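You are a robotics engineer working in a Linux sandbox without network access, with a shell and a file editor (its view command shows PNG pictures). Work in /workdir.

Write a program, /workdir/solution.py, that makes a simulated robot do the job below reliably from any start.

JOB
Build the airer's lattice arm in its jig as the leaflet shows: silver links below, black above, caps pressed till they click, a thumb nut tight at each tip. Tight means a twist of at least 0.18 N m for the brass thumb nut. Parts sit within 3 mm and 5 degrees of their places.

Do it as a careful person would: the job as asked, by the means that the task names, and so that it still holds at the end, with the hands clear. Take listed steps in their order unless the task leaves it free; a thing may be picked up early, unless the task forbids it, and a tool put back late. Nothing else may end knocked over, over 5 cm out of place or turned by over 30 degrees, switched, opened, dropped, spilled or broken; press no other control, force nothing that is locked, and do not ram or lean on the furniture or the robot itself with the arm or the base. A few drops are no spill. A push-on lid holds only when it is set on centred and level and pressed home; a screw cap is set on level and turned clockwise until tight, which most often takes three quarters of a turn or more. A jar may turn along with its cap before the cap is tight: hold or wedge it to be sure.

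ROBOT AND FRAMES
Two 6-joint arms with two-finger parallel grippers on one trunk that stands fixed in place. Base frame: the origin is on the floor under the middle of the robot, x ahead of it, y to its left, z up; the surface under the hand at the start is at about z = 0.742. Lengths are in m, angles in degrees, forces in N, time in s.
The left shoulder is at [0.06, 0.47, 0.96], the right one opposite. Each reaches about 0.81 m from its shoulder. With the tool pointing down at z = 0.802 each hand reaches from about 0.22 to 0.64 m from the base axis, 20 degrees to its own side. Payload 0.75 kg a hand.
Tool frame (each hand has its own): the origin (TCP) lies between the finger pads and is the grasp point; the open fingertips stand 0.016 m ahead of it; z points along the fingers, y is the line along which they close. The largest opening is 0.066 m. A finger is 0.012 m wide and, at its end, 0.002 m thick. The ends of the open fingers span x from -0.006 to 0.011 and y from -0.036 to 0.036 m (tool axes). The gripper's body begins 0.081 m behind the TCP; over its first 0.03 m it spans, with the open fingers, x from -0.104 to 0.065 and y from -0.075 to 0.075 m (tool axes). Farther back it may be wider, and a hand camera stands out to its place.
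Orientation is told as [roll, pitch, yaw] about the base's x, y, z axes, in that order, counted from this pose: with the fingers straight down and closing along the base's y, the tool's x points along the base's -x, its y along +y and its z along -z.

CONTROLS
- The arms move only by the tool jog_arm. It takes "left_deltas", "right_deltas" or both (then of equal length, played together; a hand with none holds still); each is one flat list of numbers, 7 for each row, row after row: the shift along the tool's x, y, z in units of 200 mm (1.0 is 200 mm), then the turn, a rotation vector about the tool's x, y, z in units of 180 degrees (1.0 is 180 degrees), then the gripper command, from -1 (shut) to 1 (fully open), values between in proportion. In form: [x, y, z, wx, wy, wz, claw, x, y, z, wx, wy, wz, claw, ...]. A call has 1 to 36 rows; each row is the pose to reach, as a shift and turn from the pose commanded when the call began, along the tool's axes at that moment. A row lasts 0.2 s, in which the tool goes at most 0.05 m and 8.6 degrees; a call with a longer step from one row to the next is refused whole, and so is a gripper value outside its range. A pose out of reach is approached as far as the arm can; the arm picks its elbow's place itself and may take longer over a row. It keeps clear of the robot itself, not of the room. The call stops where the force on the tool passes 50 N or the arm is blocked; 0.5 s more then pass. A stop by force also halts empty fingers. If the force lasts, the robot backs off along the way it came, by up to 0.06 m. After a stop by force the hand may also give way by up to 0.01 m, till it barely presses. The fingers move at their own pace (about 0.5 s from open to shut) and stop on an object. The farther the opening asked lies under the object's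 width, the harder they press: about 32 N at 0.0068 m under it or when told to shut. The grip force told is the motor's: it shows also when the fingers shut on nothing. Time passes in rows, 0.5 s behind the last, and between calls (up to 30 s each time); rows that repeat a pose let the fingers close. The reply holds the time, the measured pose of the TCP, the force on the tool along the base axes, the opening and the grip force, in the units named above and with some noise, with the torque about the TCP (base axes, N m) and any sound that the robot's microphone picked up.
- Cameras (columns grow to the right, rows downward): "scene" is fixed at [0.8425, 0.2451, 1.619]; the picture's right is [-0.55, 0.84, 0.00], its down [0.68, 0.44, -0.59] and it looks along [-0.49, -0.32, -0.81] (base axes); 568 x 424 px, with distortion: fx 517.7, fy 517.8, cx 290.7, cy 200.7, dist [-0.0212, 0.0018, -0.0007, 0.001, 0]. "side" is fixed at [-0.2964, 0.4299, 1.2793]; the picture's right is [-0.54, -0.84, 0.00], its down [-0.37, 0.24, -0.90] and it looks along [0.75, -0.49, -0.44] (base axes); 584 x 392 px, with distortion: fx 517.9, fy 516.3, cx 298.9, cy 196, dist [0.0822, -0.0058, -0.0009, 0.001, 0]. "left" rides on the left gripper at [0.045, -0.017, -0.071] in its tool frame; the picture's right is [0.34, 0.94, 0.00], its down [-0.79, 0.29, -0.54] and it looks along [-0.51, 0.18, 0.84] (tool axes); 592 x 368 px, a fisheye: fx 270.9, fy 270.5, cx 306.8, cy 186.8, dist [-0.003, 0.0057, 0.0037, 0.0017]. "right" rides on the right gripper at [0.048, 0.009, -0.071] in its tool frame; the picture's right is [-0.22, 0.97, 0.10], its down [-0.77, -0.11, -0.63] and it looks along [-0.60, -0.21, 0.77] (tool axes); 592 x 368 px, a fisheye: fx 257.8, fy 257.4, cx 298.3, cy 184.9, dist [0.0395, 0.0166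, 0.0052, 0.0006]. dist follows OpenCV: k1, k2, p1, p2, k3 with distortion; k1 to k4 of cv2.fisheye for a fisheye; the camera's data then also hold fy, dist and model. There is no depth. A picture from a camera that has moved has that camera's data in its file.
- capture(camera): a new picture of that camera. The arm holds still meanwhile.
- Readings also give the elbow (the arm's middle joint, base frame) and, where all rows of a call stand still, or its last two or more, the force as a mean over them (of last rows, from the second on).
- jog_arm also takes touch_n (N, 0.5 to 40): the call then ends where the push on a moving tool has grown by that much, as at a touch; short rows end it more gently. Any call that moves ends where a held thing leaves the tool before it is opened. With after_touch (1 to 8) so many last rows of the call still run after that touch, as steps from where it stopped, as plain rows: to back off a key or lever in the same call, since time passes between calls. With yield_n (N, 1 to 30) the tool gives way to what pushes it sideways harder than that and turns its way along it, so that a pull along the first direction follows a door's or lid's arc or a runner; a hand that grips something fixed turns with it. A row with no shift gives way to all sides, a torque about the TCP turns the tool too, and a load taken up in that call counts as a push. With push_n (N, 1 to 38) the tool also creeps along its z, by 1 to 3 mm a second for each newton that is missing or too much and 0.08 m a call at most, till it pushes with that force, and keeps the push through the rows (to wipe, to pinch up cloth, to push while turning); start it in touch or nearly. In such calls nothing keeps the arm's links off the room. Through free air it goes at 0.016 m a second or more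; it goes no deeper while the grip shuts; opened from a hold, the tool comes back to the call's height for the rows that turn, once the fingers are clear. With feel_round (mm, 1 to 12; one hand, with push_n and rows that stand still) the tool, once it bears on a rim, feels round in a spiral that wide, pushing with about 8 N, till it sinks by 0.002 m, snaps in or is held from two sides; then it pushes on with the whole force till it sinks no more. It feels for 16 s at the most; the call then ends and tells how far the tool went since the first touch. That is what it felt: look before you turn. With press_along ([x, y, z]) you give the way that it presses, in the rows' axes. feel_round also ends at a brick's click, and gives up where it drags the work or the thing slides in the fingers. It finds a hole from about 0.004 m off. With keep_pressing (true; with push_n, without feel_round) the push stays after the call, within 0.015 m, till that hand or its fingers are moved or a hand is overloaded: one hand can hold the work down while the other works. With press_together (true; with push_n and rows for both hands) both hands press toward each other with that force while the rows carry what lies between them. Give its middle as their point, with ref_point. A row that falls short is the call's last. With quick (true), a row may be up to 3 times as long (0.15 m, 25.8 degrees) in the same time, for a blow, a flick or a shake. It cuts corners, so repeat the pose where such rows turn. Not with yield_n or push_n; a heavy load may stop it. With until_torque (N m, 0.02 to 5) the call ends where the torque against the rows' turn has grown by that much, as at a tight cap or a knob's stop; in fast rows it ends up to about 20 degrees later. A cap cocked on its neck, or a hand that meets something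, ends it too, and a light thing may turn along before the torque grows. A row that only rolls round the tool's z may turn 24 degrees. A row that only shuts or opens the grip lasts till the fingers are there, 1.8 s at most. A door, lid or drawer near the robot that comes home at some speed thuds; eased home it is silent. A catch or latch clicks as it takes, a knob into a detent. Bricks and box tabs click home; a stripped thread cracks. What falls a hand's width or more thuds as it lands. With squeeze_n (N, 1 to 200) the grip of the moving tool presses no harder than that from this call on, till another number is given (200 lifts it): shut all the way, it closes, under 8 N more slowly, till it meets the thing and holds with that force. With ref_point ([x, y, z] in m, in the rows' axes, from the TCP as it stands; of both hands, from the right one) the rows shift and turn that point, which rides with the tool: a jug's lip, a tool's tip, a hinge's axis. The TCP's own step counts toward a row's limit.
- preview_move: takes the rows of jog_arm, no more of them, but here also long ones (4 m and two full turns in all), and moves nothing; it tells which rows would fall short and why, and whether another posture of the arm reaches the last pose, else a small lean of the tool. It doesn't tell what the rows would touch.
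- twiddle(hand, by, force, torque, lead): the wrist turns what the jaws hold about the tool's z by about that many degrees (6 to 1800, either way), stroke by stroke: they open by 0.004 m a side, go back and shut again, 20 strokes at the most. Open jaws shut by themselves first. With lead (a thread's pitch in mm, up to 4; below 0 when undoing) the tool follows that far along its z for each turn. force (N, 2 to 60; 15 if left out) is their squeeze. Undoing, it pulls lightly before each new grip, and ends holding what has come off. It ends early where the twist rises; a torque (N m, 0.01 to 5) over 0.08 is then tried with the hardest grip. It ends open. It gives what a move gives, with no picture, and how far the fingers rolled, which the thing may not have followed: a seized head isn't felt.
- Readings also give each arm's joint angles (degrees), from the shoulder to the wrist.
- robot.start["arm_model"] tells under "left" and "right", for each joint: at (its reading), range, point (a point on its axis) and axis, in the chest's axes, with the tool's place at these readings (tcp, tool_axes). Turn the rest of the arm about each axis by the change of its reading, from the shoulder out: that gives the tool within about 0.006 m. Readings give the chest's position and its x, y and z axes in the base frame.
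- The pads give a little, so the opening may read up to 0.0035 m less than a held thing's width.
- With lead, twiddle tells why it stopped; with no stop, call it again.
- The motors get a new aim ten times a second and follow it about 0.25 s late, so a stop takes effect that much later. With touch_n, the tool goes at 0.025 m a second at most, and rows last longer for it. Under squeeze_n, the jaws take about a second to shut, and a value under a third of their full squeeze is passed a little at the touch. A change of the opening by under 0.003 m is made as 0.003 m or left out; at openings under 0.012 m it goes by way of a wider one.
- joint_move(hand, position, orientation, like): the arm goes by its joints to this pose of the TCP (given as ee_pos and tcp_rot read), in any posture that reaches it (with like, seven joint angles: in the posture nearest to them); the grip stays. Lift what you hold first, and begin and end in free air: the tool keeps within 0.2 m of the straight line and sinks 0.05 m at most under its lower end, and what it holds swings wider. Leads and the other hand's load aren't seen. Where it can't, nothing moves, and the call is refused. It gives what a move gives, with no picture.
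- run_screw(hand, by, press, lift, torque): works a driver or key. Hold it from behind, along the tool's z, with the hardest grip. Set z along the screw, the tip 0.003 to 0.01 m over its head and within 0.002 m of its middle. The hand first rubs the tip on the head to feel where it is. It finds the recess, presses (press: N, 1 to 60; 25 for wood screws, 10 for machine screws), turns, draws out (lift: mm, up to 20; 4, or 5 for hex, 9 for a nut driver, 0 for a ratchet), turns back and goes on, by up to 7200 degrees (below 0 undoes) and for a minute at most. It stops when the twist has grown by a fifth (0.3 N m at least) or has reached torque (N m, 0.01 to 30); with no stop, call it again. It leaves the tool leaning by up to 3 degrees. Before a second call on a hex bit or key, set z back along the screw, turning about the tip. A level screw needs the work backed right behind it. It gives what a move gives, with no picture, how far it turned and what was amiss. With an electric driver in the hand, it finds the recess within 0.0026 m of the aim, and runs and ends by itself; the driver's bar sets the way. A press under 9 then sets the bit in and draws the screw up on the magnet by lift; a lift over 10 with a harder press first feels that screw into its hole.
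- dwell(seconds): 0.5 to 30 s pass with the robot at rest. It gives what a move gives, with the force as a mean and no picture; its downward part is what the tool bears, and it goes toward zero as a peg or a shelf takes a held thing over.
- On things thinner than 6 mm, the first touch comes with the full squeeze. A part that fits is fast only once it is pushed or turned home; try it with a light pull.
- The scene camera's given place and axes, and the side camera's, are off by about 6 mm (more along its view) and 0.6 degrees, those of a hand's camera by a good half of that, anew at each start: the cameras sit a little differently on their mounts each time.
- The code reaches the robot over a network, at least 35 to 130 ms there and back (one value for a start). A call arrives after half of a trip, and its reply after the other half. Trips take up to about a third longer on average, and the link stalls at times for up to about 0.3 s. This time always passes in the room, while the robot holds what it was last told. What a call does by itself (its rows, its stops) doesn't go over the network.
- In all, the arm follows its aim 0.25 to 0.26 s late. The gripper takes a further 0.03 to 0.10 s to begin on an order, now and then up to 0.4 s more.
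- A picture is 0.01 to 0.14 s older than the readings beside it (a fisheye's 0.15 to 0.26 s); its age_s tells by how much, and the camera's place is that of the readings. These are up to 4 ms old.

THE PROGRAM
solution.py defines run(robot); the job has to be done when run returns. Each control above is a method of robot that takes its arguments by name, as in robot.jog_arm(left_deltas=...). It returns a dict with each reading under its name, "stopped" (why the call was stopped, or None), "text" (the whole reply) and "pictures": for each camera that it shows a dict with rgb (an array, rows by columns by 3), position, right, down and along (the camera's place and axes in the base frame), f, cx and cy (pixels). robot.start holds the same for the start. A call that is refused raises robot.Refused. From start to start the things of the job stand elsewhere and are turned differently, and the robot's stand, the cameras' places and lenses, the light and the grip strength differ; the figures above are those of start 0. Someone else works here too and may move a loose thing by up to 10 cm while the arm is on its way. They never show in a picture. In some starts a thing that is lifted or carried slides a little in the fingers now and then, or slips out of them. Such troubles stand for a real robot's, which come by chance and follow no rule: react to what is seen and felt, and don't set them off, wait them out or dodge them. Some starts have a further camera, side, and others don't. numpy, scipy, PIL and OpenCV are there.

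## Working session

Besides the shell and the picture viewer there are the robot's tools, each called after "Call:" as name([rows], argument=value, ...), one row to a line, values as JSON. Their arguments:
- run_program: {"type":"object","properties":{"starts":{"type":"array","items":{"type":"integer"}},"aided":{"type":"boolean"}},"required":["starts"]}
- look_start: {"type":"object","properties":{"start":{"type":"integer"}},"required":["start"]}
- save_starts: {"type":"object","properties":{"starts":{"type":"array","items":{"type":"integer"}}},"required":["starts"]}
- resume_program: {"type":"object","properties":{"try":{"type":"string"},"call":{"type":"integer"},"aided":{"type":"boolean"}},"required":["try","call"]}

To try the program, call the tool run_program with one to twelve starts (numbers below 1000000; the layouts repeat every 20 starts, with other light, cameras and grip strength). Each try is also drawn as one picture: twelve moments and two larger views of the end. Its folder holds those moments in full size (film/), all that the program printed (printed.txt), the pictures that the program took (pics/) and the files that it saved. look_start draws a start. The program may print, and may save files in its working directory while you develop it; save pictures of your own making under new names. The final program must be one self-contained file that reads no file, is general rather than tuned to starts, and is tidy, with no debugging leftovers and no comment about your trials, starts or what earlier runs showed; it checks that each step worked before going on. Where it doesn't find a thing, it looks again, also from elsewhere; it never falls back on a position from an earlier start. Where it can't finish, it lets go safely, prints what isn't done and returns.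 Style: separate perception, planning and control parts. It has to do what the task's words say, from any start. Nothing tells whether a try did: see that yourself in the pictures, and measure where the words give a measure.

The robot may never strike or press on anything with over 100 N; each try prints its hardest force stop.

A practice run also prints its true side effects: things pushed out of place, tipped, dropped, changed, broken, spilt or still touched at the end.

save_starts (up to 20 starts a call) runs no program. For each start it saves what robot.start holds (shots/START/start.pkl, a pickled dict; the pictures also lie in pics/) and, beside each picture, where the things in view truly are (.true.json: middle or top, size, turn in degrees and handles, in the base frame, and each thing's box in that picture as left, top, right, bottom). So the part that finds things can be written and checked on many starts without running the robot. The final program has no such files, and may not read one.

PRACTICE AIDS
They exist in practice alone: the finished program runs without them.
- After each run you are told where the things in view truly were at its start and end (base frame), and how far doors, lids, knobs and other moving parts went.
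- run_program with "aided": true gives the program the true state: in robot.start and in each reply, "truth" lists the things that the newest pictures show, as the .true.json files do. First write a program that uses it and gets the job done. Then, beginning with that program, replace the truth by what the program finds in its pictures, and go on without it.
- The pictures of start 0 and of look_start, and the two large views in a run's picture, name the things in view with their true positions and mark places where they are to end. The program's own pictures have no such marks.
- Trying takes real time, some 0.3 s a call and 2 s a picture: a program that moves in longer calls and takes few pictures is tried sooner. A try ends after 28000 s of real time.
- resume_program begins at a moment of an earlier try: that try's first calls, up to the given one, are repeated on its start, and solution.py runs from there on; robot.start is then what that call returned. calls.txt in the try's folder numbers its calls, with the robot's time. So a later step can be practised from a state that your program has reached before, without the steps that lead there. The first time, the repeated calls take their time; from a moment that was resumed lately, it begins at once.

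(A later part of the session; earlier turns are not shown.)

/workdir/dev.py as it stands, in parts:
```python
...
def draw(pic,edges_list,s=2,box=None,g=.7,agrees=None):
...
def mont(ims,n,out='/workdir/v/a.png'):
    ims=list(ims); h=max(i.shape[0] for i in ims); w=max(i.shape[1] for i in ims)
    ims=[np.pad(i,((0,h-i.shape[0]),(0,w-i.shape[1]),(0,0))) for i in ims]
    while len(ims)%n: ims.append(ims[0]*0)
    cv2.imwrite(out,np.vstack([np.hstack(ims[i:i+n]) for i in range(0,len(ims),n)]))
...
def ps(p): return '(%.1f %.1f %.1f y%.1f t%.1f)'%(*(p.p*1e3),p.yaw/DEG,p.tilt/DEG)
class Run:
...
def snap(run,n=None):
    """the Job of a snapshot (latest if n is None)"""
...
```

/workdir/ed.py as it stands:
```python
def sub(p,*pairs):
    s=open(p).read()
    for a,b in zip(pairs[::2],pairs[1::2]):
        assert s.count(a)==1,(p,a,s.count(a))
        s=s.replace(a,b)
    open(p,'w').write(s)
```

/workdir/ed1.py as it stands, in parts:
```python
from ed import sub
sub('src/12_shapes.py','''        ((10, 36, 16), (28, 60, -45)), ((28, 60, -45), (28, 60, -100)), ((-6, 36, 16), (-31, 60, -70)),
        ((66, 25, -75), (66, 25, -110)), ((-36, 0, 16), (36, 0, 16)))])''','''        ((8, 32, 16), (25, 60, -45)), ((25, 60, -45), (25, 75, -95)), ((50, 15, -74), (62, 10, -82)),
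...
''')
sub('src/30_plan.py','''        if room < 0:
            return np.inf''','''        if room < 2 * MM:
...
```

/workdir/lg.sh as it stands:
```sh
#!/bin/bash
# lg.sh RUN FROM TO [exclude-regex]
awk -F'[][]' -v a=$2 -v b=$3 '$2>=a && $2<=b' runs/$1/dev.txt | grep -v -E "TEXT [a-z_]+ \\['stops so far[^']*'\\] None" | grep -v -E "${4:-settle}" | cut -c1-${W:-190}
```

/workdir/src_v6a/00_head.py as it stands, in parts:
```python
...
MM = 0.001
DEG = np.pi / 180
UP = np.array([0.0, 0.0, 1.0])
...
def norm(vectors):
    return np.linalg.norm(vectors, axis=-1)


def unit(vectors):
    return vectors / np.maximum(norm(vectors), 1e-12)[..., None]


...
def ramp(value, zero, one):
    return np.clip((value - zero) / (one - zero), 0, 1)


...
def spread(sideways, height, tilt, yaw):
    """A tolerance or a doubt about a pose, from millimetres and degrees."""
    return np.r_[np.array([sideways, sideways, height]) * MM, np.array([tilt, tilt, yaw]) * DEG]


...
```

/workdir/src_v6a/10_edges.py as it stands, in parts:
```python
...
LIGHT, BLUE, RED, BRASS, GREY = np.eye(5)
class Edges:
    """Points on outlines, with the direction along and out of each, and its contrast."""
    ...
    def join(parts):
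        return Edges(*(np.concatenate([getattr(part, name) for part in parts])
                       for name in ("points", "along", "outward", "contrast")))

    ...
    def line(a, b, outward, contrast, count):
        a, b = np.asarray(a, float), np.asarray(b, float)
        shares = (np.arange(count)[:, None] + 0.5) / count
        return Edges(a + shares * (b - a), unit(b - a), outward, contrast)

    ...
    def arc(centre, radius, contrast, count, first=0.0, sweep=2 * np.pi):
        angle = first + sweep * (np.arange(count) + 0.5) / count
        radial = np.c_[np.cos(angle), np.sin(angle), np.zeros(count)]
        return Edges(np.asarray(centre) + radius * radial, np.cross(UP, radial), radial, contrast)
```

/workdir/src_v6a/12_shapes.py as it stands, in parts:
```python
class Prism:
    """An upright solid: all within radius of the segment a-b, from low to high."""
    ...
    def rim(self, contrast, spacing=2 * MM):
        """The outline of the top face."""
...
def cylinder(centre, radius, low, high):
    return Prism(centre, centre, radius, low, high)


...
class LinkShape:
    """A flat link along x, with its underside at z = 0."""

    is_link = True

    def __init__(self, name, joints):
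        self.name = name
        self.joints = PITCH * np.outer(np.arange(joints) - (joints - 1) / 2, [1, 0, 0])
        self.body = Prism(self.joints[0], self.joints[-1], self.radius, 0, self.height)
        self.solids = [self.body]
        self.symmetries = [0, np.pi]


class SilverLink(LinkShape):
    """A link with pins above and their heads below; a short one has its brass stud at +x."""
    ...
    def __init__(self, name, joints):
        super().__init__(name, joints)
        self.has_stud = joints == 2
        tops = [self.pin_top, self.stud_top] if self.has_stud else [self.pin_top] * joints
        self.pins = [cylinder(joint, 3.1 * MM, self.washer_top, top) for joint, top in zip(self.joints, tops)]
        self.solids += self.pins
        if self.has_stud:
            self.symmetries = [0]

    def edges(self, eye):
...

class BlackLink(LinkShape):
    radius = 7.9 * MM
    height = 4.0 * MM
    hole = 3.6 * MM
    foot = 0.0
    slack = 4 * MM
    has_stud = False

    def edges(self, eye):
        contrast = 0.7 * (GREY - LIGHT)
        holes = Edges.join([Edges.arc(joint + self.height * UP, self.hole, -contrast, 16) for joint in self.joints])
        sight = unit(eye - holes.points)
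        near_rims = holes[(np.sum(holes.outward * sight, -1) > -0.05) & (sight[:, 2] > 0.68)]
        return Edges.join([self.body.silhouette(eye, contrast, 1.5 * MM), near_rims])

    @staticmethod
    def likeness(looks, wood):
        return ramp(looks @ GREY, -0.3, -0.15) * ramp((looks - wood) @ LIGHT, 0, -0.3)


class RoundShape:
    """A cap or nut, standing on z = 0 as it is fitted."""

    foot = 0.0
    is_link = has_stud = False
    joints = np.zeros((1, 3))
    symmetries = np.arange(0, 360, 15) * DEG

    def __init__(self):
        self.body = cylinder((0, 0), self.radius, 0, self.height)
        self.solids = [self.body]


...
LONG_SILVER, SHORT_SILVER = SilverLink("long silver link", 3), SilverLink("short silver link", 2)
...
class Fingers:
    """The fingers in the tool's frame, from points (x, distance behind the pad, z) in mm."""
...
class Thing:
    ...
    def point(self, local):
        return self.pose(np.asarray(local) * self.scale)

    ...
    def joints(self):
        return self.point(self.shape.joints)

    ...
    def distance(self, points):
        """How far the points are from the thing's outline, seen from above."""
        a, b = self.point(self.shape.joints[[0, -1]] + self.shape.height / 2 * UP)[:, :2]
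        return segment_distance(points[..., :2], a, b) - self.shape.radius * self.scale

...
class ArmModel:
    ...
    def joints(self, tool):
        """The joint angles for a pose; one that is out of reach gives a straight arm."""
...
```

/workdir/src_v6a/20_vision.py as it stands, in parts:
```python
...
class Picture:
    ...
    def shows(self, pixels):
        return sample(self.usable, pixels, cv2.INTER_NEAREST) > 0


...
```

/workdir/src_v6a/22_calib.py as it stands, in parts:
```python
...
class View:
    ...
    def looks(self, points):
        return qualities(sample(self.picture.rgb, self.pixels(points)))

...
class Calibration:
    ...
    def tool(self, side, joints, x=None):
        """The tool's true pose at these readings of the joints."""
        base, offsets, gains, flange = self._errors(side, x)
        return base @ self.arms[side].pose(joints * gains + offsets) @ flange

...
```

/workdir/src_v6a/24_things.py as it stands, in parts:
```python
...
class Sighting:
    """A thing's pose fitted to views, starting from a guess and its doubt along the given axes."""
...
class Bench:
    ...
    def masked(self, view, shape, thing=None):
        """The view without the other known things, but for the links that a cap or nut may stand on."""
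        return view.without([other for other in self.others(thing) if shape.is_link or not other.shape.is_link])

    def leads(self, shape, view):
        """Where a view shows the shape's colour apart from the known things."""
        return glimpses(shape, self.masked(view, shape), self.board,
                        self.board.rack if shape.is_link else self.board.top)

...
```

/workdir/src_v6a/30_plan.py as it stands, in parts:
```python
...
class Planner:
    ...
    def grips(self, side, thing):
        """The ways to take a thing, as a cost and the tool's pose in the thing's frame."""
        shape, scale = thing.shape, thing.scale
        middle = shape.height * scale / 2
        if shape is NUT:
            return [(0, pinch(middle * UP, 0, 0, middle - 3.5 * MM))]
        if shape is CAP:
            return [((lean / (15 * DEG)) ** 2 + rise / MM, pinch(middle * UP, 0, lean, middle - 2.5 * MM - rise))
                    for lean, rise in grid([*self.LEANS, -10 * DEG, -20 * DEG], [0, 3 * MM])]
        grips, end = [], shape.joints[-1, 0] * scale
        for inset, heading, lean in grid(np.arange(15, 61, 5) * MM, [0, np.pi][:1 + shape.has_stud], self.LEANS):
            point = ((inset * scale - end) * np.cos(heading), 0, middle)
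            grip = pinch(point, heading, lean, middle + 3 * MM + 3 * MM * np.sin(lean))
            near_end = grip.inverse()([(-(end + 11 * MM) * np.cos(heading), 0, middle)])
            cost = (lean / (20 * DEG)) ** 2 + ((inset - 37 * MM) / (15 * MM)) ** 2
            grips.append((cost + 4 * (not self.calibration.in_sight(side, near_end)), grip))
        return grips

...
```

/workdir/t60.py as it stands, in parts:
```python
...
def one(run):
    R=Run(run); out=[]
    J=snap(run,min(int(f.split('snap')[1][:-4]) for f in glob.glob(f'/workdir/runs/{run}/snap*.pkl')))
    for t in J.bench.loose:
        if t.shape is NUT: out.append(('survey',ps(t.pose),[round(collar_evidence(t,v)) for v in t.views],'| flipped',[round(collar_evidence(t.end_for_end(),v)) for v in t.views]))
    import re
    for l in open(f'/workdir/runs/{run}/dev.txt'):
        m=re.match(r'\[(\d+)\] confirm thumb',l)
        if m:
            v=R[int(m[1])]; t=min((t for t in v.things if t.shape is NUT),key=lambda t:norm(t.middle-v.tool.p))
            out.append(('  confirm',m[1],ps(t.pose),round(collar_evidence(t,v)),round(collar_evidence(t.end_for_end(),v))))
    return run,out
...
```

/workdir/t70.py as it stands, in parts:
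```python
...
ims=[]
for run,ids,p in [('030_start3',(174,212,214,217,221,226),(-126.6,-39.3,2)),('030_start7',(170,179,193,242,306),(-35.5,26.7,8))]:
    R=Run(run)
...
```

View /workdir/v/a.png

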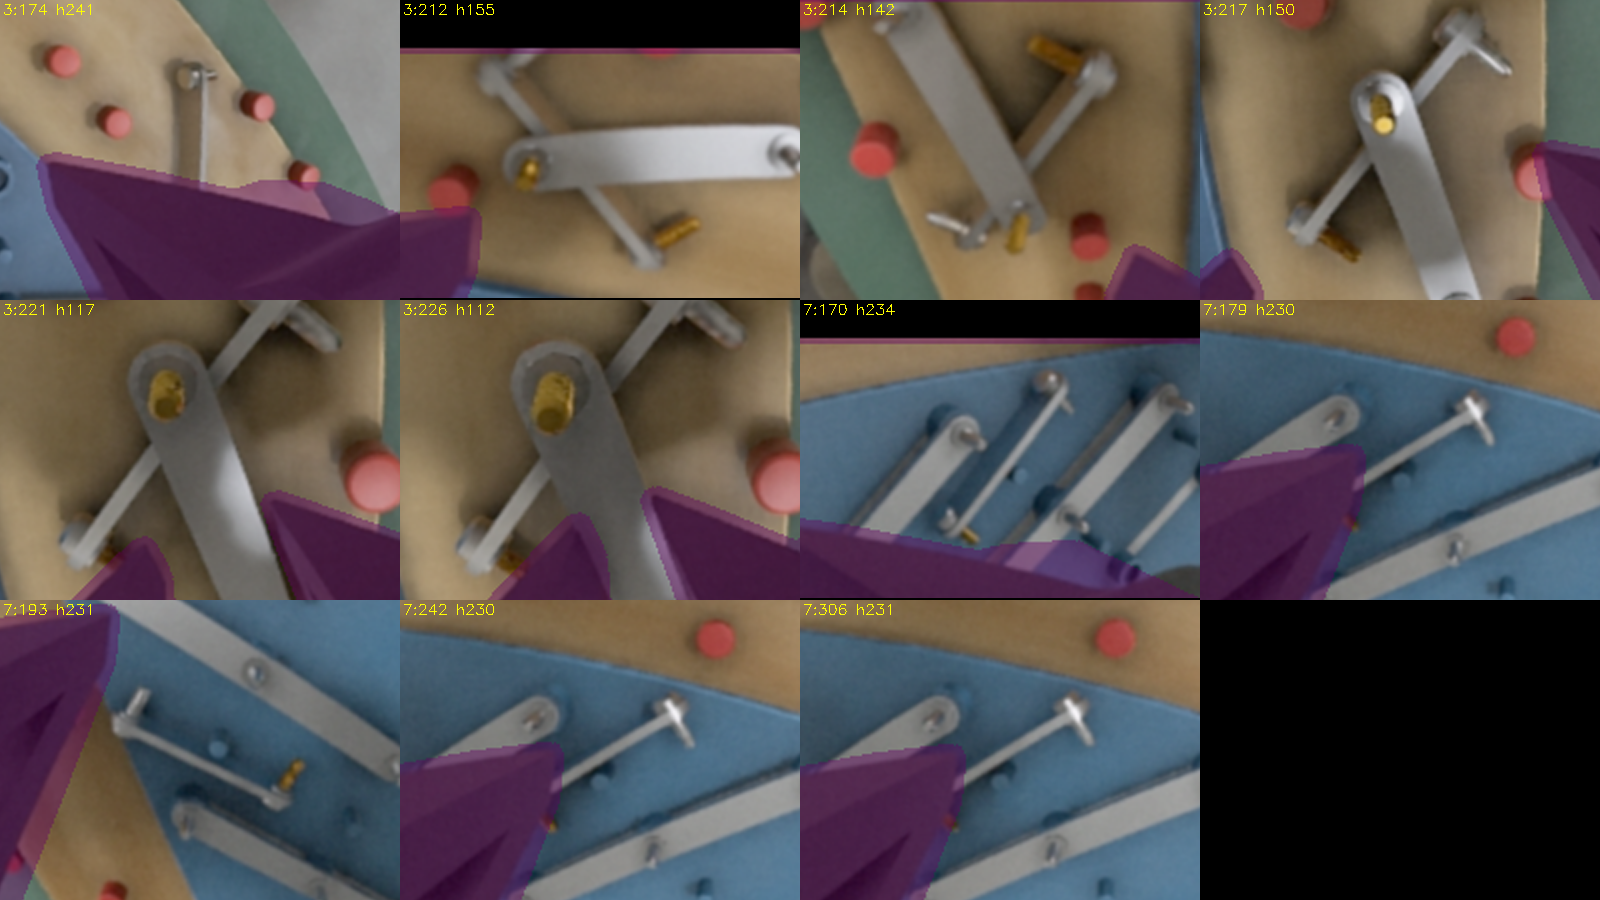

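```bash
cd /workdir && ./lg.sh 030_start1 85 260 'settle|look|sink' | head -70; cat > t71.py <<'E'
from dev import *
def feats(t,v):
    out=[]
    for j in t.shape.joints:
        P=t.point(np.concatenate([Edges.arc(j+8.2*MM*UP,r*MM,LIGHT,n).points for r,n in((1,4),(2.3,8),(3.5,12))]))
        if not v.shows(P).all() or norm(v.camera.p-P[0])>.19: continue
        q=v.looks(P); out.append((q[:,0].std(),q[:,1].std(),q[:,3].std(),np.mean(q[:,4]),norm(v.camera.p-P[0]),unit(v.camera.p-P[0])[2]))
    return out
F={0:[],1:[]}
for run in sys.argv[1:]:
    R=Run(run); txt=open(f'runs/{run}/dev.txt').read().splitlines()
    ids=[int(l[1:l.index(']')]) for l in txt if 'confirm' in l and 'silver' in l]
    for i in ids:
        v=R[i]; ts=[t for t in v.things if isinstance(t.shape,SilverLink)]
        t=min(ts,key=lambda t:t.distance(v.tool(Fingers.END*UP)))
        s=Sighting(t,[v],(),spread(1.5,.05,.05,1),((6,3),(2,)))
        if s.share<.5: continue
        f=np.array(feats(s.thing,v))
        if len(f): print(run,i,t.shape.name[:5],ps(t.pose),round(s.share,2),'L',f[:,0],'B',f[:,1],'G',f[:,3])
E
python t71.py 030_start1 030_start4 030_start5 030_start6
```

```text
[87] confirm long silver link 161 0.94 [ 0.11 -0.23  0.32] [ 0.15 -0.17  0.  ] [-0.   -0.    0.04] 0.91
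[91] confirm long silver link 168 0.94 [-0.16  0.14  0.18] [ 0.03 -0.03  0.  ] [0.   0.   0.04] 0.86
[95] shut 15.0 16.2 [ 0.18 -0.38  0.03]
[97] track 97 0.97 [-0.22 -0.14 -0.  ] | slid 97 0.98 [-0.3   0.16  0.16] [ 0.   -0.5  -0.01] 
[98] TEXT jog_arm ['stopped in row 7 (left hand): the held thing left the tool; the commanded pose is now the measured one'] stopped in row 7 (left hand): the held thing left the tool; the c
[98] !!! TROUBLE the left hand was stopped: stopped in row 7 (left hand): the held thing left the tool; the commanded pose is now the measured one
[105] follow long silver link (-48.0 318.0 7.3 y99.0 t0.0) 0.37
[110] identify long silver link [(305, 0.91, '(-48.3 315.0 9.6 y99.0 t0.4)'), (305, 0.91, '(-48.3 315.0 9.6 y99.0 t0.4)'), (303, 0.91, '(-48.3 315.0 9.7 y99.1 t0.1)')]
[110]   colour 0.92 (-48.3 315.0 9.7 y99.1 t0.1)
[110] === PLAN long silver link left 0.4 lean 5 [-38.06   0.    13.01] True (-48.3 315.0 9.7 y-80.9 t0.1) (0.0 58.3 13.9 y-50.0 t0.0)
[112] confirm long silver link 151 0.88 [ 0.17 -0.17  0.16] [ 0.23 -0.19 -0.  ] [-0.    0.   -0.04] 0.92
[116] confirm long silver link 150 0.84 [-0.13 -0.04  0.08] [ 0.08 -0.16 -0.01] [-0.01  0.   -0.01] 0.91
[119] shut 15.0 16.2 [-0.23 -0.05  0.08]
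[121] track 85 0.86 [-0.28  0.14 -0.01] | slid 86 0.87 [-0.32  0.06  0.72] [ 0.   -0.18  0.06] 
[125] track 75 0.76 [ 0.03 -0.   -0.  ] | slid 78 0.79 [-0.08  0.02  0.07] [ 0.   -0.72  0.09] 
[145] left 9.2 entry 4.5
[147] track 82 0.83 [-0.   -0.07 -0.  ] | slid 82 0.82 [-0.08  0.05 -0.06] [ 0.   -0.67  0.1 ] 
[166] left 9.7 entry 4.5
[168] track 76 0.76 [-0.08  0.11 -0.  ] | slid 77 0.79 [-0.11 -0.    0.3 ] [ 0.01 -0.16  0.2 ] 
[188] left 9.2 entry 4.5
[190] track 80 0.82 [ 0.05 -0.16 -0.  ] | slid 80 0.8 [-0.07  0.03 -0.41] [ 0.   -1.17  0.17] 
[212] left 8.4 entry 4.5
[214] track 76 0.78 [ 0.08 -0.17  0.  ] | slid 78 0.78 [-0.05  0.01 -0.53] [ 0.   -0.89  0.08] 
[234] left 8.7 entry 4.5
[234] !!! TROUBLE the long silver link did not go down in its place
[247] follow long silver link (-48.0 318.0 7.3 y102.0 t0.0) 0.42
[252] identify long silver link [(291, 0.88, '(-49.5 314.8 9.6 y100.0 t0.3)'), (291, 0.88, '(-49.5 314.8 9.6 y100.0 t0.3)'), (291, 0.88, '(-49.5 314.8 9.6 y100.1 t0.2)')]
[252]   colour 0.89 (-49.5 314.8 9.6 y100.1 t0.2)
[252] === PLAN long silver link left 1.8 lean 20 [-41.2    0.    13.49] True (-49.5 314.8 9.6 y-79.9 t0.2) (0.0 58.3 13.9 y-50.0 t0.0)
[254] confirm long silver link 139 0.86 [0.17 0.13 0.16] [ 0.26 -0.05 -0.  ] [-0.    0.    0.05] 0.94
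[259] confirm long silver link 136 0.83 [-0.09  0.19  0.21] [ 0.11  0.02 -0.  ] [-0.    0.    0.03] 0.92
030_start1 42 long  (39.5 302.1 6.9 y-72.4 t0.0) 0.87 L [0.15 0.13] B [0.14 0.02] G [-0.24 -0.11]
030_start1 45 long  (39.9 302.1 6.6 y-72.5 t0.1) 0.79 L [0.16 0.15] B [0.14 0.05] G [-0.22 -0.18]
030_start1 87 long  (-20.2 310.8 7.0 y-75.3 t0.0) 0.93 L [0.16 0.12] B [0.14 0.05] G [-0.17 -0.19]
030_start1 91 long  (-19.9 310.4 7.3 y-75.3 t0.1) 0.93 L [0.23 0.08] B [0.16 0.05] G [-0.17 -0.16]
030_start1 112 long  (-48.3 315.0 9.7 y-80.9 t0.1) 0.88 L [0.02 0.02] B [0.02 0.01] G [-0.03 -0.07]
030_start1 116 long  (-47.9 314.6 9.8 y-81.0 t0.3) 0.84 L [0.04 0.02] B [0.02 0.02] G [-0.04 -0.07]
030_start1 254 long  (-49.5 314.8 9.6 y-79.9 t0.2) 0.85 L [0.01 0.01] B [0.01 0.01] G [-0.05 -0.06]
030_start1 259 long  (-49.1 314.9 9.8 y-80.0 t0.3) 0.84 L [0.03 0.02] B [0.01 0.01] G [-0.04 -0.06]
030_start1 406 long  (-50.8 315.5 9.7 y-79.6 t0.1) 0.9 L [0.03 0.01] B [0.02 0.01] G [-0.04 -0.07]
030_start1 411 long  (-50.2 315.1 9.9 y-79.7 t0.3) 0.85 L [0.03 0.01] B [0.01 0.01] G [-0.05 -0.07]
030_start1 568 long  (-52.4 315.7 9.6 y-79.5 t0.1) 0.86 L [0.01 0.01] B [0.01 0.01] G [-0.04 -0.07]
030_start1 573 long  (-51.8 315.5 9.8 y-79.5 t0.4) 0.84 L [0.05 0.02] B [0.01 0.01] G [-0.04 -0.06]
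030_start1 698 long  (-53.6 315.5 9.7 y-79.4 t0.1) 0.81 L [0.01 0.01] B [0.01 0.01] G [-0.09 -0.05]
030_start1 703 long  (-53.3 315.5 9.8 y-79.5 t0.3) 0.73 L [0.05 0.02] B [0.01 0.01] G [-0.09 -0.05]
030_start1 846 long  (-52.5 314.4 9.8 y101.5 t0.1) 0.89 L [0.02 0.04] B [0.01 0.01] G [-0.02 -0.03]
030_start1 849 long  (-53.0 314.5 9.7 y101.4 t0.2) 0.79 L [0.07 0.03] B [0.   0.01] G [-0.08 -0.03]
030_start1 988 long  (-54.9 316.5 9.6 y101.2 t0.1) 0.87 L [0.01 0.02] B [0.   0.01] G [-0.02 -0.03]
030_start1 991 long  (-55.3 316.4 9.6 y101.2 t0.2) 0.79 L [0.08 0.02 0.06] B [0.03 0.01 0.01] G [-0.03 -0.03 -0.05]
030_start1 1144 long  (-58.1 313.3 9.4 y101.2 t10.0) 0.84 L [0.08 0.05] B [0.01 0.01] G [-0.09 -0.03]
030_start1 1147 long  (-59.1 313.9 9.4 y101.3 t10.0) 0.81 L [0.08 0.02] B [0.01 0.01] G [-0.06 -0.07]
030_start1 1181 long  (-61.0 307.3 9.6 y102.2 t0.0) 0.91 L [0.   0.03] B [0.   0.01] G [-0.03 -0.06]
030_start1 1184 long  (-62.0 307.8 9.6 y102.2 t0.0) 0.88 L [0.03 0.03] B [0.01 0.02] G [-0.05 -0.08]
030_start1 1328 long  (-61.2 307.5 9.4 y101.9 t0.0) 0.91 L [0.02 0.04] B [0.   0.01] G [-0.03 -0.07]
030_start1 1331 long  (-62.3 307.9 9.4 y102.0 t0.1) 0.86 L [0.03 0.05] B [0.02 0.01] G [-0.09 -0.06]
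030_start1 1460 long  (-61.5 307.9 9.6 y102.0 t0.0) 0.9 L [0.11 0.02] B [0.02 0.01] G [-0.02 -0.02]
030_start1 1463 long  (-62.5 307.7 9.5 y102.2 t0.1) 0.87 L [0.02 0.04] B [0.   0.01] G [-0.03 -0.06]
030_start4 48 long  (-19.2 327.5 7.6 y-82.2 t0.0) 0.87 L [0.12 0.14] B [0.13 0.03] G [-0.22 -0.18]
030_start4 52 long  (-18.4 327.1 7.9 y-82.5 t0.1) 0.77 L [0.13 0.1 ] B [0.12 0.03] G [-0.22 -0.16]
030_start4 85 long  (32.2 310.7 7.5 y-73.3 t0.0) 0.92 L [0.15 0.09] B [0.08 0.05] G [-0.2  -0.16]
030_start4 89 long  (32.6 311.1 7.1 y-73.5 t0.2) 0.91 L [0.26 0.12] B [0.14 0.06] G [-0.21 -0.21]
030_start4 123 short (-89.8 324.2 7.9 y-87.8 t0.0) 0.93 L [0.22 0.14] B [0.11 0.34] G [-0.17 -1.33]
030_start4 128 short (-90.3 324.2 7.3 y-88.1 t0.0) 0.85 L [0.24 0.27] B [0.14 0.47] G [-0.19 -1.45]
030_start4 161 short (-128.4 76.6 0.4 y-119.5 t0.0) 0.91 L [0.16 0.16] B [0.08 0.46] G [-0.21 -1.19]
030_start4 164 short (-127.5 76.6 -1.0 y-119.7 t0.1) 0.88 L [0.22 0.34] B [0.11 0.4 ] G [-0.3  -1.47]
030_start4 208 short (-134.3 319.5 7.2 y-107.6 t0.0) 0.88 L [0.43 0.42] B [0.6  0.15] G [-1.28 -0.21]
030_start4 216 short (-134.9 320.5 6.8 y72.5 t0.0) 0.9 L [0.07 0.28] B [0.04 0.44] G [-0.11 -1.34]
030_start4 220 short (-134.8 319.5 6.8 y72.4 t0.1) 0.93 L [0.1  0.27] B [0.07 0.52] G [-0.16 -1.29]
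030_start5 34 long  (15.3 298.4 7.5 y-97.6 t0.0) 0.84 L [0.15 0.1 ] B [0.09 0.02] G [-0.23 -0.12]
030_start5 37 long  (14.7 298.9 8.2 y-97.4 t0.1) 0.82 L [0.18 0.11] B [0.11 0.02] G [-0.27 -0.1 ]
030_start5 90 long  (-36.4 306.6 7.8 y68.1 t0.0) 0.95 L [0.18 0.23] B [0.12 0.05] G [-0.27 -0.12]
030_start5 94 long  (-35.8 307.0 7.5 y68.0 t0.1) 0.98 L [0.25 0.28 0.18] B [0.16 0.11 0.06] G [-0.27 -0.23 -0.24]
030_start5 127 short (-116.6 302.6 8.8 y73.0 t0.0) 0.91 L [0.11 0.19] B [0.08 0.35] G [-0.2  -1.16]
030_start5 132 short (-117.5 301.7 8.2 y72.6 t0.0) 0.9 L [0.1  0.24] B [0.07 0.4 ] G [-0.18 -1.17]
030_start5 163 short (-152.2 -32.1 -0.7 y90.2 t0.0) 0.94 L [0.37 0.5 ] B [0.17 0.52] G [-0.24 -1.11]
030_start5 166 short (-152.4 -31.7 -1.0 y90.1 t0.1) 0.95 L [0.24 0.48] B [0.17 0.52] G [-0.25 -1.26]
030_start5 204 short (-74.5 305.7 8.5 y-112.2 t0.0) 0.95 L [0.24 0.35] B [0.09 0.47] G [-0.29 -1.22]
030_start5 207 short (-75.0 304.9 8.7 y-112.4 t0.0) 0.91 L [0.25 0.18] B [0.1  0.33] G [-0.28 -1.34]
030_start5 229 short (-18.9 214.5 -0.4 y-176.4 t0.0) 0.94 L [0.18 0.3 ] B [0.1  0.41] G [-0.13 -1.09]
030_start5 232 short (-18.8 214.6 -0.9 y-176.5 t0.2) 0.92 L [0.2  0.35] B [0.1  0.47] G [-0.24 -1.18]
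030_start6 34 long  (-33.2 325.2 6.7 y-99.1 t0.0) 0.88 L [0.11 0.09] B [0.09 0.02] G [-0.2  -0.16]
030_start6 39 long  (-33.2 325.4 6.9 y-99.3 t0.1) 0.91 L [0.16 0.11] B [0.11 0.04] G [-0.21 -0.18]
030_start6 74 long  (36.4 305.6 7.4 y-89.0 t0.0) 0.94 L [0.16 0.06] B [0.09 0.04] G [-0.19 -0.19]
030_start6 78 long  (36.0 306.3 7.9 y-89.1 t0.1) 0.96 L [0.22 0.13] B [0.13 0.04] G [-0.19 -0.21]
030_start6 113 short (-69.7 317.3 8.6 y90.1 t0.0) 0.89 L [0.17 0.31] B [0.11 0.34] G [-0.2  -1.25]
030_start6 117 short (-70.1 317.5 7.9 y90.0 t0.1) 0.88 L [0.07 0.37] B [0.09 0.39] G [-0.25 -1.26]
030_start6 146 short (-102.4 15.6 -0.3 y74.8 t0.0) 0.94 L [0.25 0.34] B [0.15 0.39] G [-0.27 -1.01]
030_start6 150 short (-102.2 15.2 -1.0 y74.8 t0.0) 0.89 L [0.18 0.44] B [0.15 0.41] G [-0.35 -1.03]
030_start6 207 short (-105.7 321.7 9.0 y-79.5 t0.0) 0.84 L [0.36 0.42] B [0.09 0.53] G [-0.22 -1.03]
030_start6 211 short (-105.5 321.9 9.1 y-79.7 t0.1) 0.72 L [0.33 0.29] B [0.1  0.37] G [-0.22 -1.35]
```

```bash
cd /workdir && cat ed.py && python - <<'E'
from ed import sub
sub('src/12_shapes.py','''    is_link = True

    def __init__(self, name, joints):
        self.name = name
''','''    is_link = True
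    toppled = False

    def __init__(self, name, joints):
        self.name = name
''',
'''        self.has_stud = joints == 2
        tops = [self.pin_top, self.stud_top] if self.has_stud else [self.pin_top] * joints
        self.pins = [cylinder(joint, 3.1 * MM, self.washer_top, top) for joint, top in zip(self.joints, tops)]
        self.solids += self.pins
        if self.has_stud:
            self.symmetries = [0]
''','''        tops = [self.pin_top] * joints
        if joints == 2:
            tops[1], self.symmetries = self.stud_top, [0]
        self.pins = [cylinder(joint, 3.1 * MM, self.washer_top, top) for joint, top in zip(self.joints, tops)]
        self.solids += self.pins
        self.on_back, self.on_edge = LinkOnBack(name, joints), LinkOnEdge(name, joints)
''',
'''class BlackLink(LinkShape):
''','''class LinkOnBack(LinkShape):
    """A silver link with its pins down.  Set on flat ground with a bank, it tips onto its edge."""

    radius, height = SilverLink.radius, SilverLink.height
    head_top = height - SilverLink.foot
    foot = height - SilverLink.pin_top
    toppled = True
    bank = 25 * DEG
    likeness = staticmethod(SilverLink.likeness)

    def __init__(self, name, joints):
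        super().__init__(name, joints)
        self.solids += [cylinder(joint, 5.3 * MM, self.height, self.head_top) for joint in self.joints]

    def edges(self, eye):
        return self.body.rim(GREY + 0.6 * LIGHT, 1.5 * MM)


class LinkOnEdge(LinkShape):
    """The upper edge of a silver link with its pins toward +y.  Set on a rack with a bank, it tips upright.

    The link's faces don't count, since they mirror the ground.
    """

    radius, height = SilverLink.height / 2, 1 * MM
    foot = height - 2 * SilverLink.radius
    toppled = True
    bank = 40 * DEG

    def __init__(self, name, joints):
        super().__init__(name, joints)
        self.symmetries = [0]
        self.solids += [Prism(joint - (0, 4 * MM, 0), joint + (0, 12 * MM, 0), 4 * MM, self.foot, -2 * MM)
                        for joint in self.joints]

    def edges(self, eye):
        a, b = self.joints[[0, -1]] + np.array([(8 * MM, 0, self.height), (-8 * MM, 0, self.height)])
        return Edges.join([Edges.line(a + self.radius * out, b + self.radius * out, out, GREY + 0.6 * LIGHT,
                                      int(norm(b - a) / (2 * MM))) for out in np.array([(0, 1, 0), (0, -1, 0)])])

    @staticmethod
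    def likeness(looks, wood):
        return cv2.dilate(SilverLink.likeness(looks, wood), np.ones((3, 3)))


class BlackLink(LinkShape):
''',
'''    slack = 4 * MM
    has_stud = False
''','''    slack = 4 * MM
''',
'    is_link = has_stud = False\n','    is_link = toppled = False\n')
sub('src/30_plan.py','[0, np.pi][:1 + shape.has_stud]','[0, np.pi][::len(shape.symmetries)]')
E
grep -n has_stud src/*.py; cat > t72.py <<'E'
from dev import *
ims=[]
for run,ids,p in [('030_start3',(174,212,214,217),(-126.6,-39.3,2)),('030_start7',(170,179,193,242),(-35.5,26.7,8))]:
    R=Run(run); B=snap(run,ids[0]).bench
    for i in ids:
        v=R[i]; B.loose=[t for t in v.things]; B.fitted={}; sh=SHORT_SILVER.on_edge
        print(run,i,[(round(s,2),ps(l.pose)) for s,l in itertools.islice(B.leads(sh,v),6)])
        im=draw(v.picture,[],.7); cv2.putText(im,str(i),(2,14),0,.5,(0,255,255))
        ims+=[im,cv2.resize(cv2.cvtColor(np.uint8(255*B.board.likeness(sh,B.masked(v,sh))),cv2.COLOR_GRAY2BGR),im.shape[1::-1])]
mont(ims,4)
E
python t72.py
```

```text
def sub(p,*pairs):
    s=open(p).read()
    for a,b in zip(pairs[::2],pairs[1::2]):
        assert s.count(a)==1,(p,a,s.count(a))
        s=s.replace(a,b)
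    open(p,'w').write(s)
030_start3 174 [(0.59, '(62.0 -146.0 7.6 y90.0 t0.0)'), (0.59, '(62.0 -60.0 7.6 y90.0 t0.0)'), (0.59, '(62.0 64.0 7.6 y90.0 t0.0)'), (0.58, '(-66.0 -138.0 7.6 y90.0 t0.0)'), (0.51, '(62.0 108.0 7.6 y90.0 t0.0)'), (0.47, '(62.0 -16.0 7.6 y90.0 t0.0)')]
030_start3 212 [(0.5, '(-120.0 -44.0 7.6 y48.0 t0.0)'), (0.46, '(-76.0 12.0 7.6 y90.0 t0.0)'), (0.4, '(-136.0 -30.0 7.6 y111.0 t0.0)'), (0.39, '(-128.0 -16.0 7.6 y108.0 t0.0)')]
030_start3 214 [(0.47, '(-116.0 -38.0 7.6 y51.0 t0.0)'), (0.36, '(-136.0 -20.0 7.6 y96.0 t0.0)'), (0.33, '(-128.0 -24.0 7.6 y102.0 t0.0)'), (0.32, '(56.0 -64.0 7.6 y90.0 t0.0)')]
030_start3 217 [(0.59, '(-72.0 82.0 7.6 y90.0 t0.0)'), (0.59, '(56.0 -46.0 7.6 y90.0 t0.0)'), (0.44, '(10.0 24.0 7.6 y129.0 t0.0)'), (0.42, '(-118.0 -42.0 7.6 y48.0 t0.0)'), (0.35, '(56.0 -90.0 7.6 y90.0 t0.0)'), (0.31, '(-72.0 -24.0 7.6 y90.0 t0.0)')]
030_start7 170 [(0.58, '(26.0 -202.0 7.1 y0.0 t0.0)'), (0.54, '(-76.0 -158.0 7.1 y90.0 t0.0)'), (0.54, '(66.0 -164.0 7.1 y90.0 t0.0)'), (0.53, '(-76.0 -108.0 7.1 y90.0 t0.0)'), (0.52, '(-76.0 -58.0 7.1 y90.0 t0.0)'), (0.51, '(-76.0 -8.0 7.1 y90.0 t0.0)')]
030_start7 179 [(0.59, '(-30.0 -196.0 7.1 y0.0 t0.0)'), (0.59, '(-76.0 102.0 7.1 y90.0 t0.0)'), (0.59, '(66.0 50.0 7.1 y90.0 t0.0)'), (0.58, '(-76.0 158.0 7.1 y90.0 t0.0)'), (0.58, '(66.0 148.0 7.1 y90.0 t0.0)'), (0.57, '(66.0 98.0 7.1 y90.0 t0.0)')]
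030_start7 193 [(0.6, '(-70.0 148.0 7.1 y90.0 t0.0)'), (0.59, '(70.0 98.0 7.1 y90.0 t0.0)'), (0.59, '(70.0 46.0 7.1 y90.0 t0.0)'), (0.58, '(-70.0 -42.0 7.1 y90.0 t0.0)'), (0.58, '(-70.0 -96.0 7.1 y90.0 t0.0)'), (0.57, '(-70.0 -144.0 7.1 y90.0 t0.0)')]
030_start7 242 [(0.59, '(66.0 50.0 7.1 y90.0 t0.0)'), (0.59, '(-30.0 -196.0 7.1 y0.0 t0.0)'), (0.59, '(-76.0 114.0 7.1 y90.0 t0.0)'), (0.58, '(66.0 110.0 7.1 y90.0 t0.0)'), (0.58, '(-76.0 60.0 7.1 y90.0 t0.0)'), (0.58, '(66.0 160.0 7.1 y90.0 t0.0)')]
```

View /workdir/v/a.png

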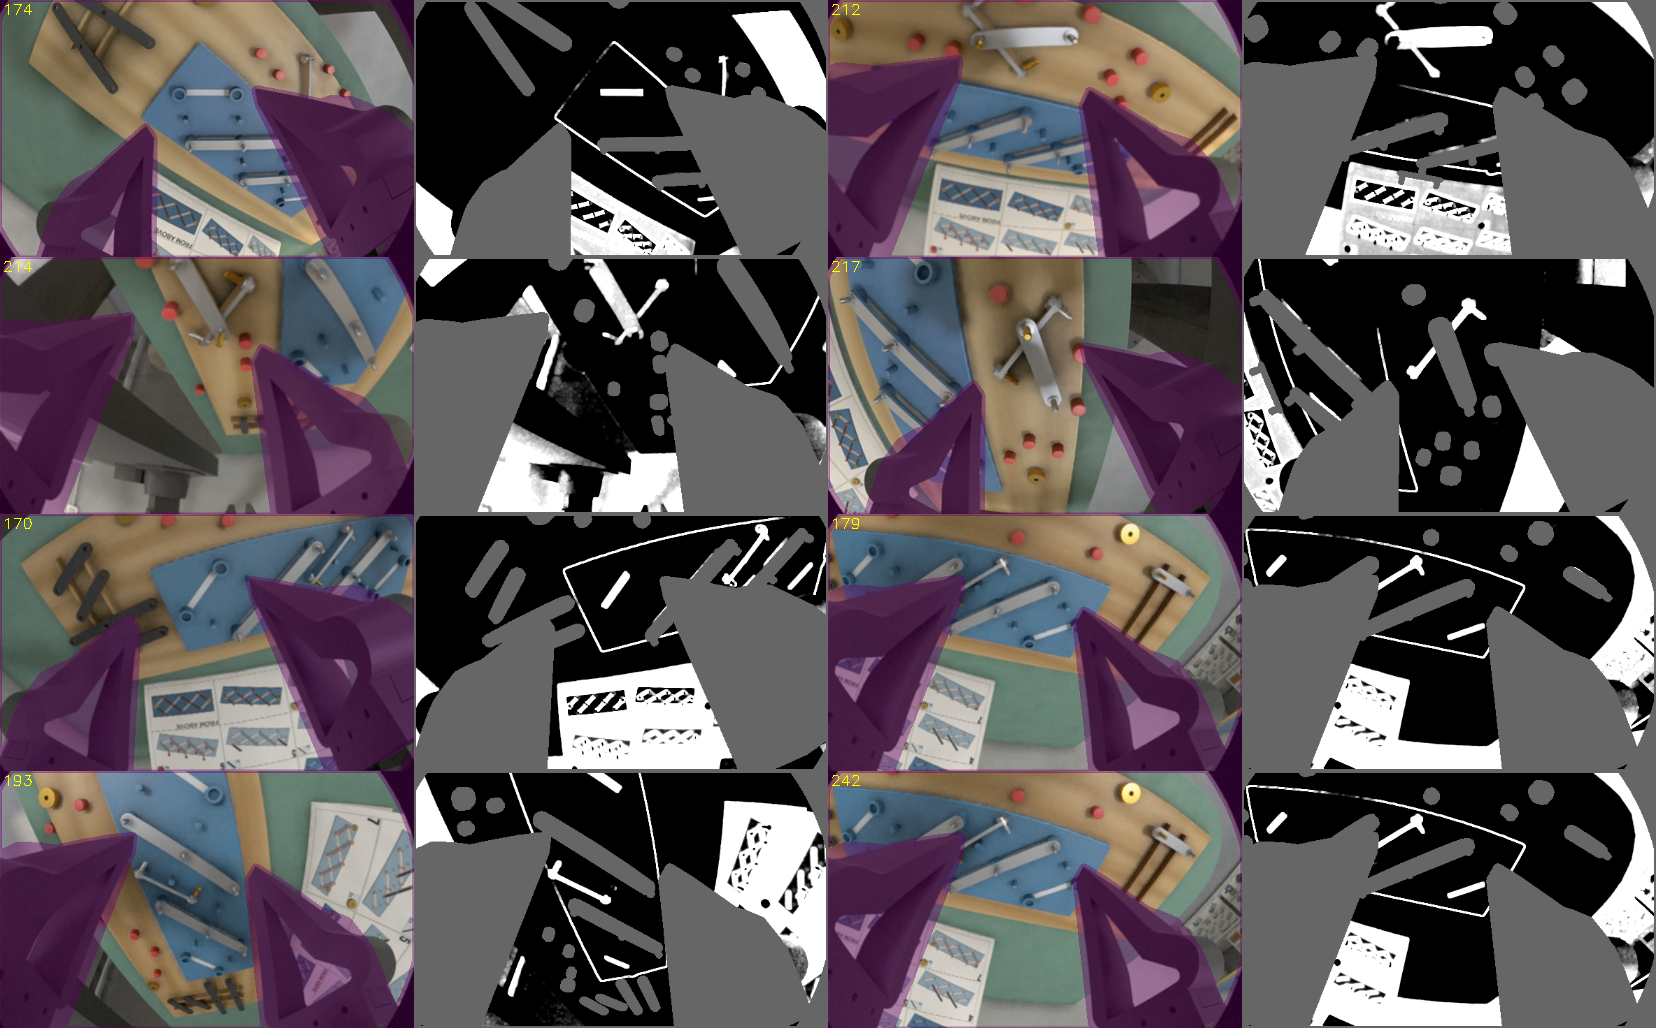

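```bash
cd /workdir && python - <<'E'
from ed import sub
sub('src/12_shapes.py','''        return cv2.dilate(SilverLink.likeness(looks, wood), np.ones((3, 3)))
''','''        ridge = cv2.morphologyEx(looks @ LIGHT, cv2.MORPH_TOPHAT, np.ones((15, 15)))
        return cv2.dilate(SilverLink.likeness(looks, wood) * ramp(ridge, 0.08, 0.2), np.ones((3, 3)))
''')
E
python t72.py
```

```text
030_start3 174 [(0.41, '(-24.0 -140.0 7.6 y126.0 t0.0)'), (0.39, '(-132.0 -48.0 7.6 y51.0 t0.0)'), (0.32, '(128.0 -78.0 7.6 y90.0 t0.0)'), (0.31, '(132.0 28.0 7.6 y87.0 t0.0)'), (0.3, '(130.0 -34.0 7.6 y90.0 t0.0)'), (0.3, '(18.0 136.0 7.6 y120.0 t0.0)')]
030_start3 212 [(0.34, '(-118.0 -42.0 7.6 y51.0 t0.0)'), (0.26, '(-148.0 -72.0 7.6 y39.0 t0.0)')]
030_start3 214 [(0.39, '(-116.0 -40.0 7.6 y48.0 t0.0)')]
030_start3 217 [(0.44, '(10.0 24.0 7.6 y129.0 t0.0)'), (0.43, '(-118.0 -42.0 7.6 y48.0 t0.0)')]
030_start7 170 [(0.51, '(-22.0 24.0 7.1 y132.0 t0.0)'), (0.31, '(28.0 138.0 7.1 y123.0 t0.0)'), (0.29, '(-28.0 -150.0 7.1 y132.0 t0.0)')]
030_start7 179 [(0.53, '(-40.0 34.0 7.1 y138.0 t0.0)'), (0.38, '(18.0 152.0 7.1 y132.0 t0.0)')]
030_start7 193 [(0.53, '(-30.0 12.0 7.1 y132.0 t0.0)'), (0.47, '(-70.0 -92.0 7.1 y87.0 t0.0)'), (0.34, '(-64.0 46.0 7.1 y138.0 t0.0)'), (0.31, '(18.0 152.0 7.1 y138.0 t0.0)'), (0.31, '(-20.0 -150.0 7.1 y123.0 t0.0)'), (0.29, '(0.0 -198.0 7.1 y3.0 t0.0)')]
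030_start7 242 [(0.53, '(-40.0 34.0 7.1 y138.0 t0.0)'), (0.38, '(16.0 152.0 7.1 y132.0 t0.0)')]
```

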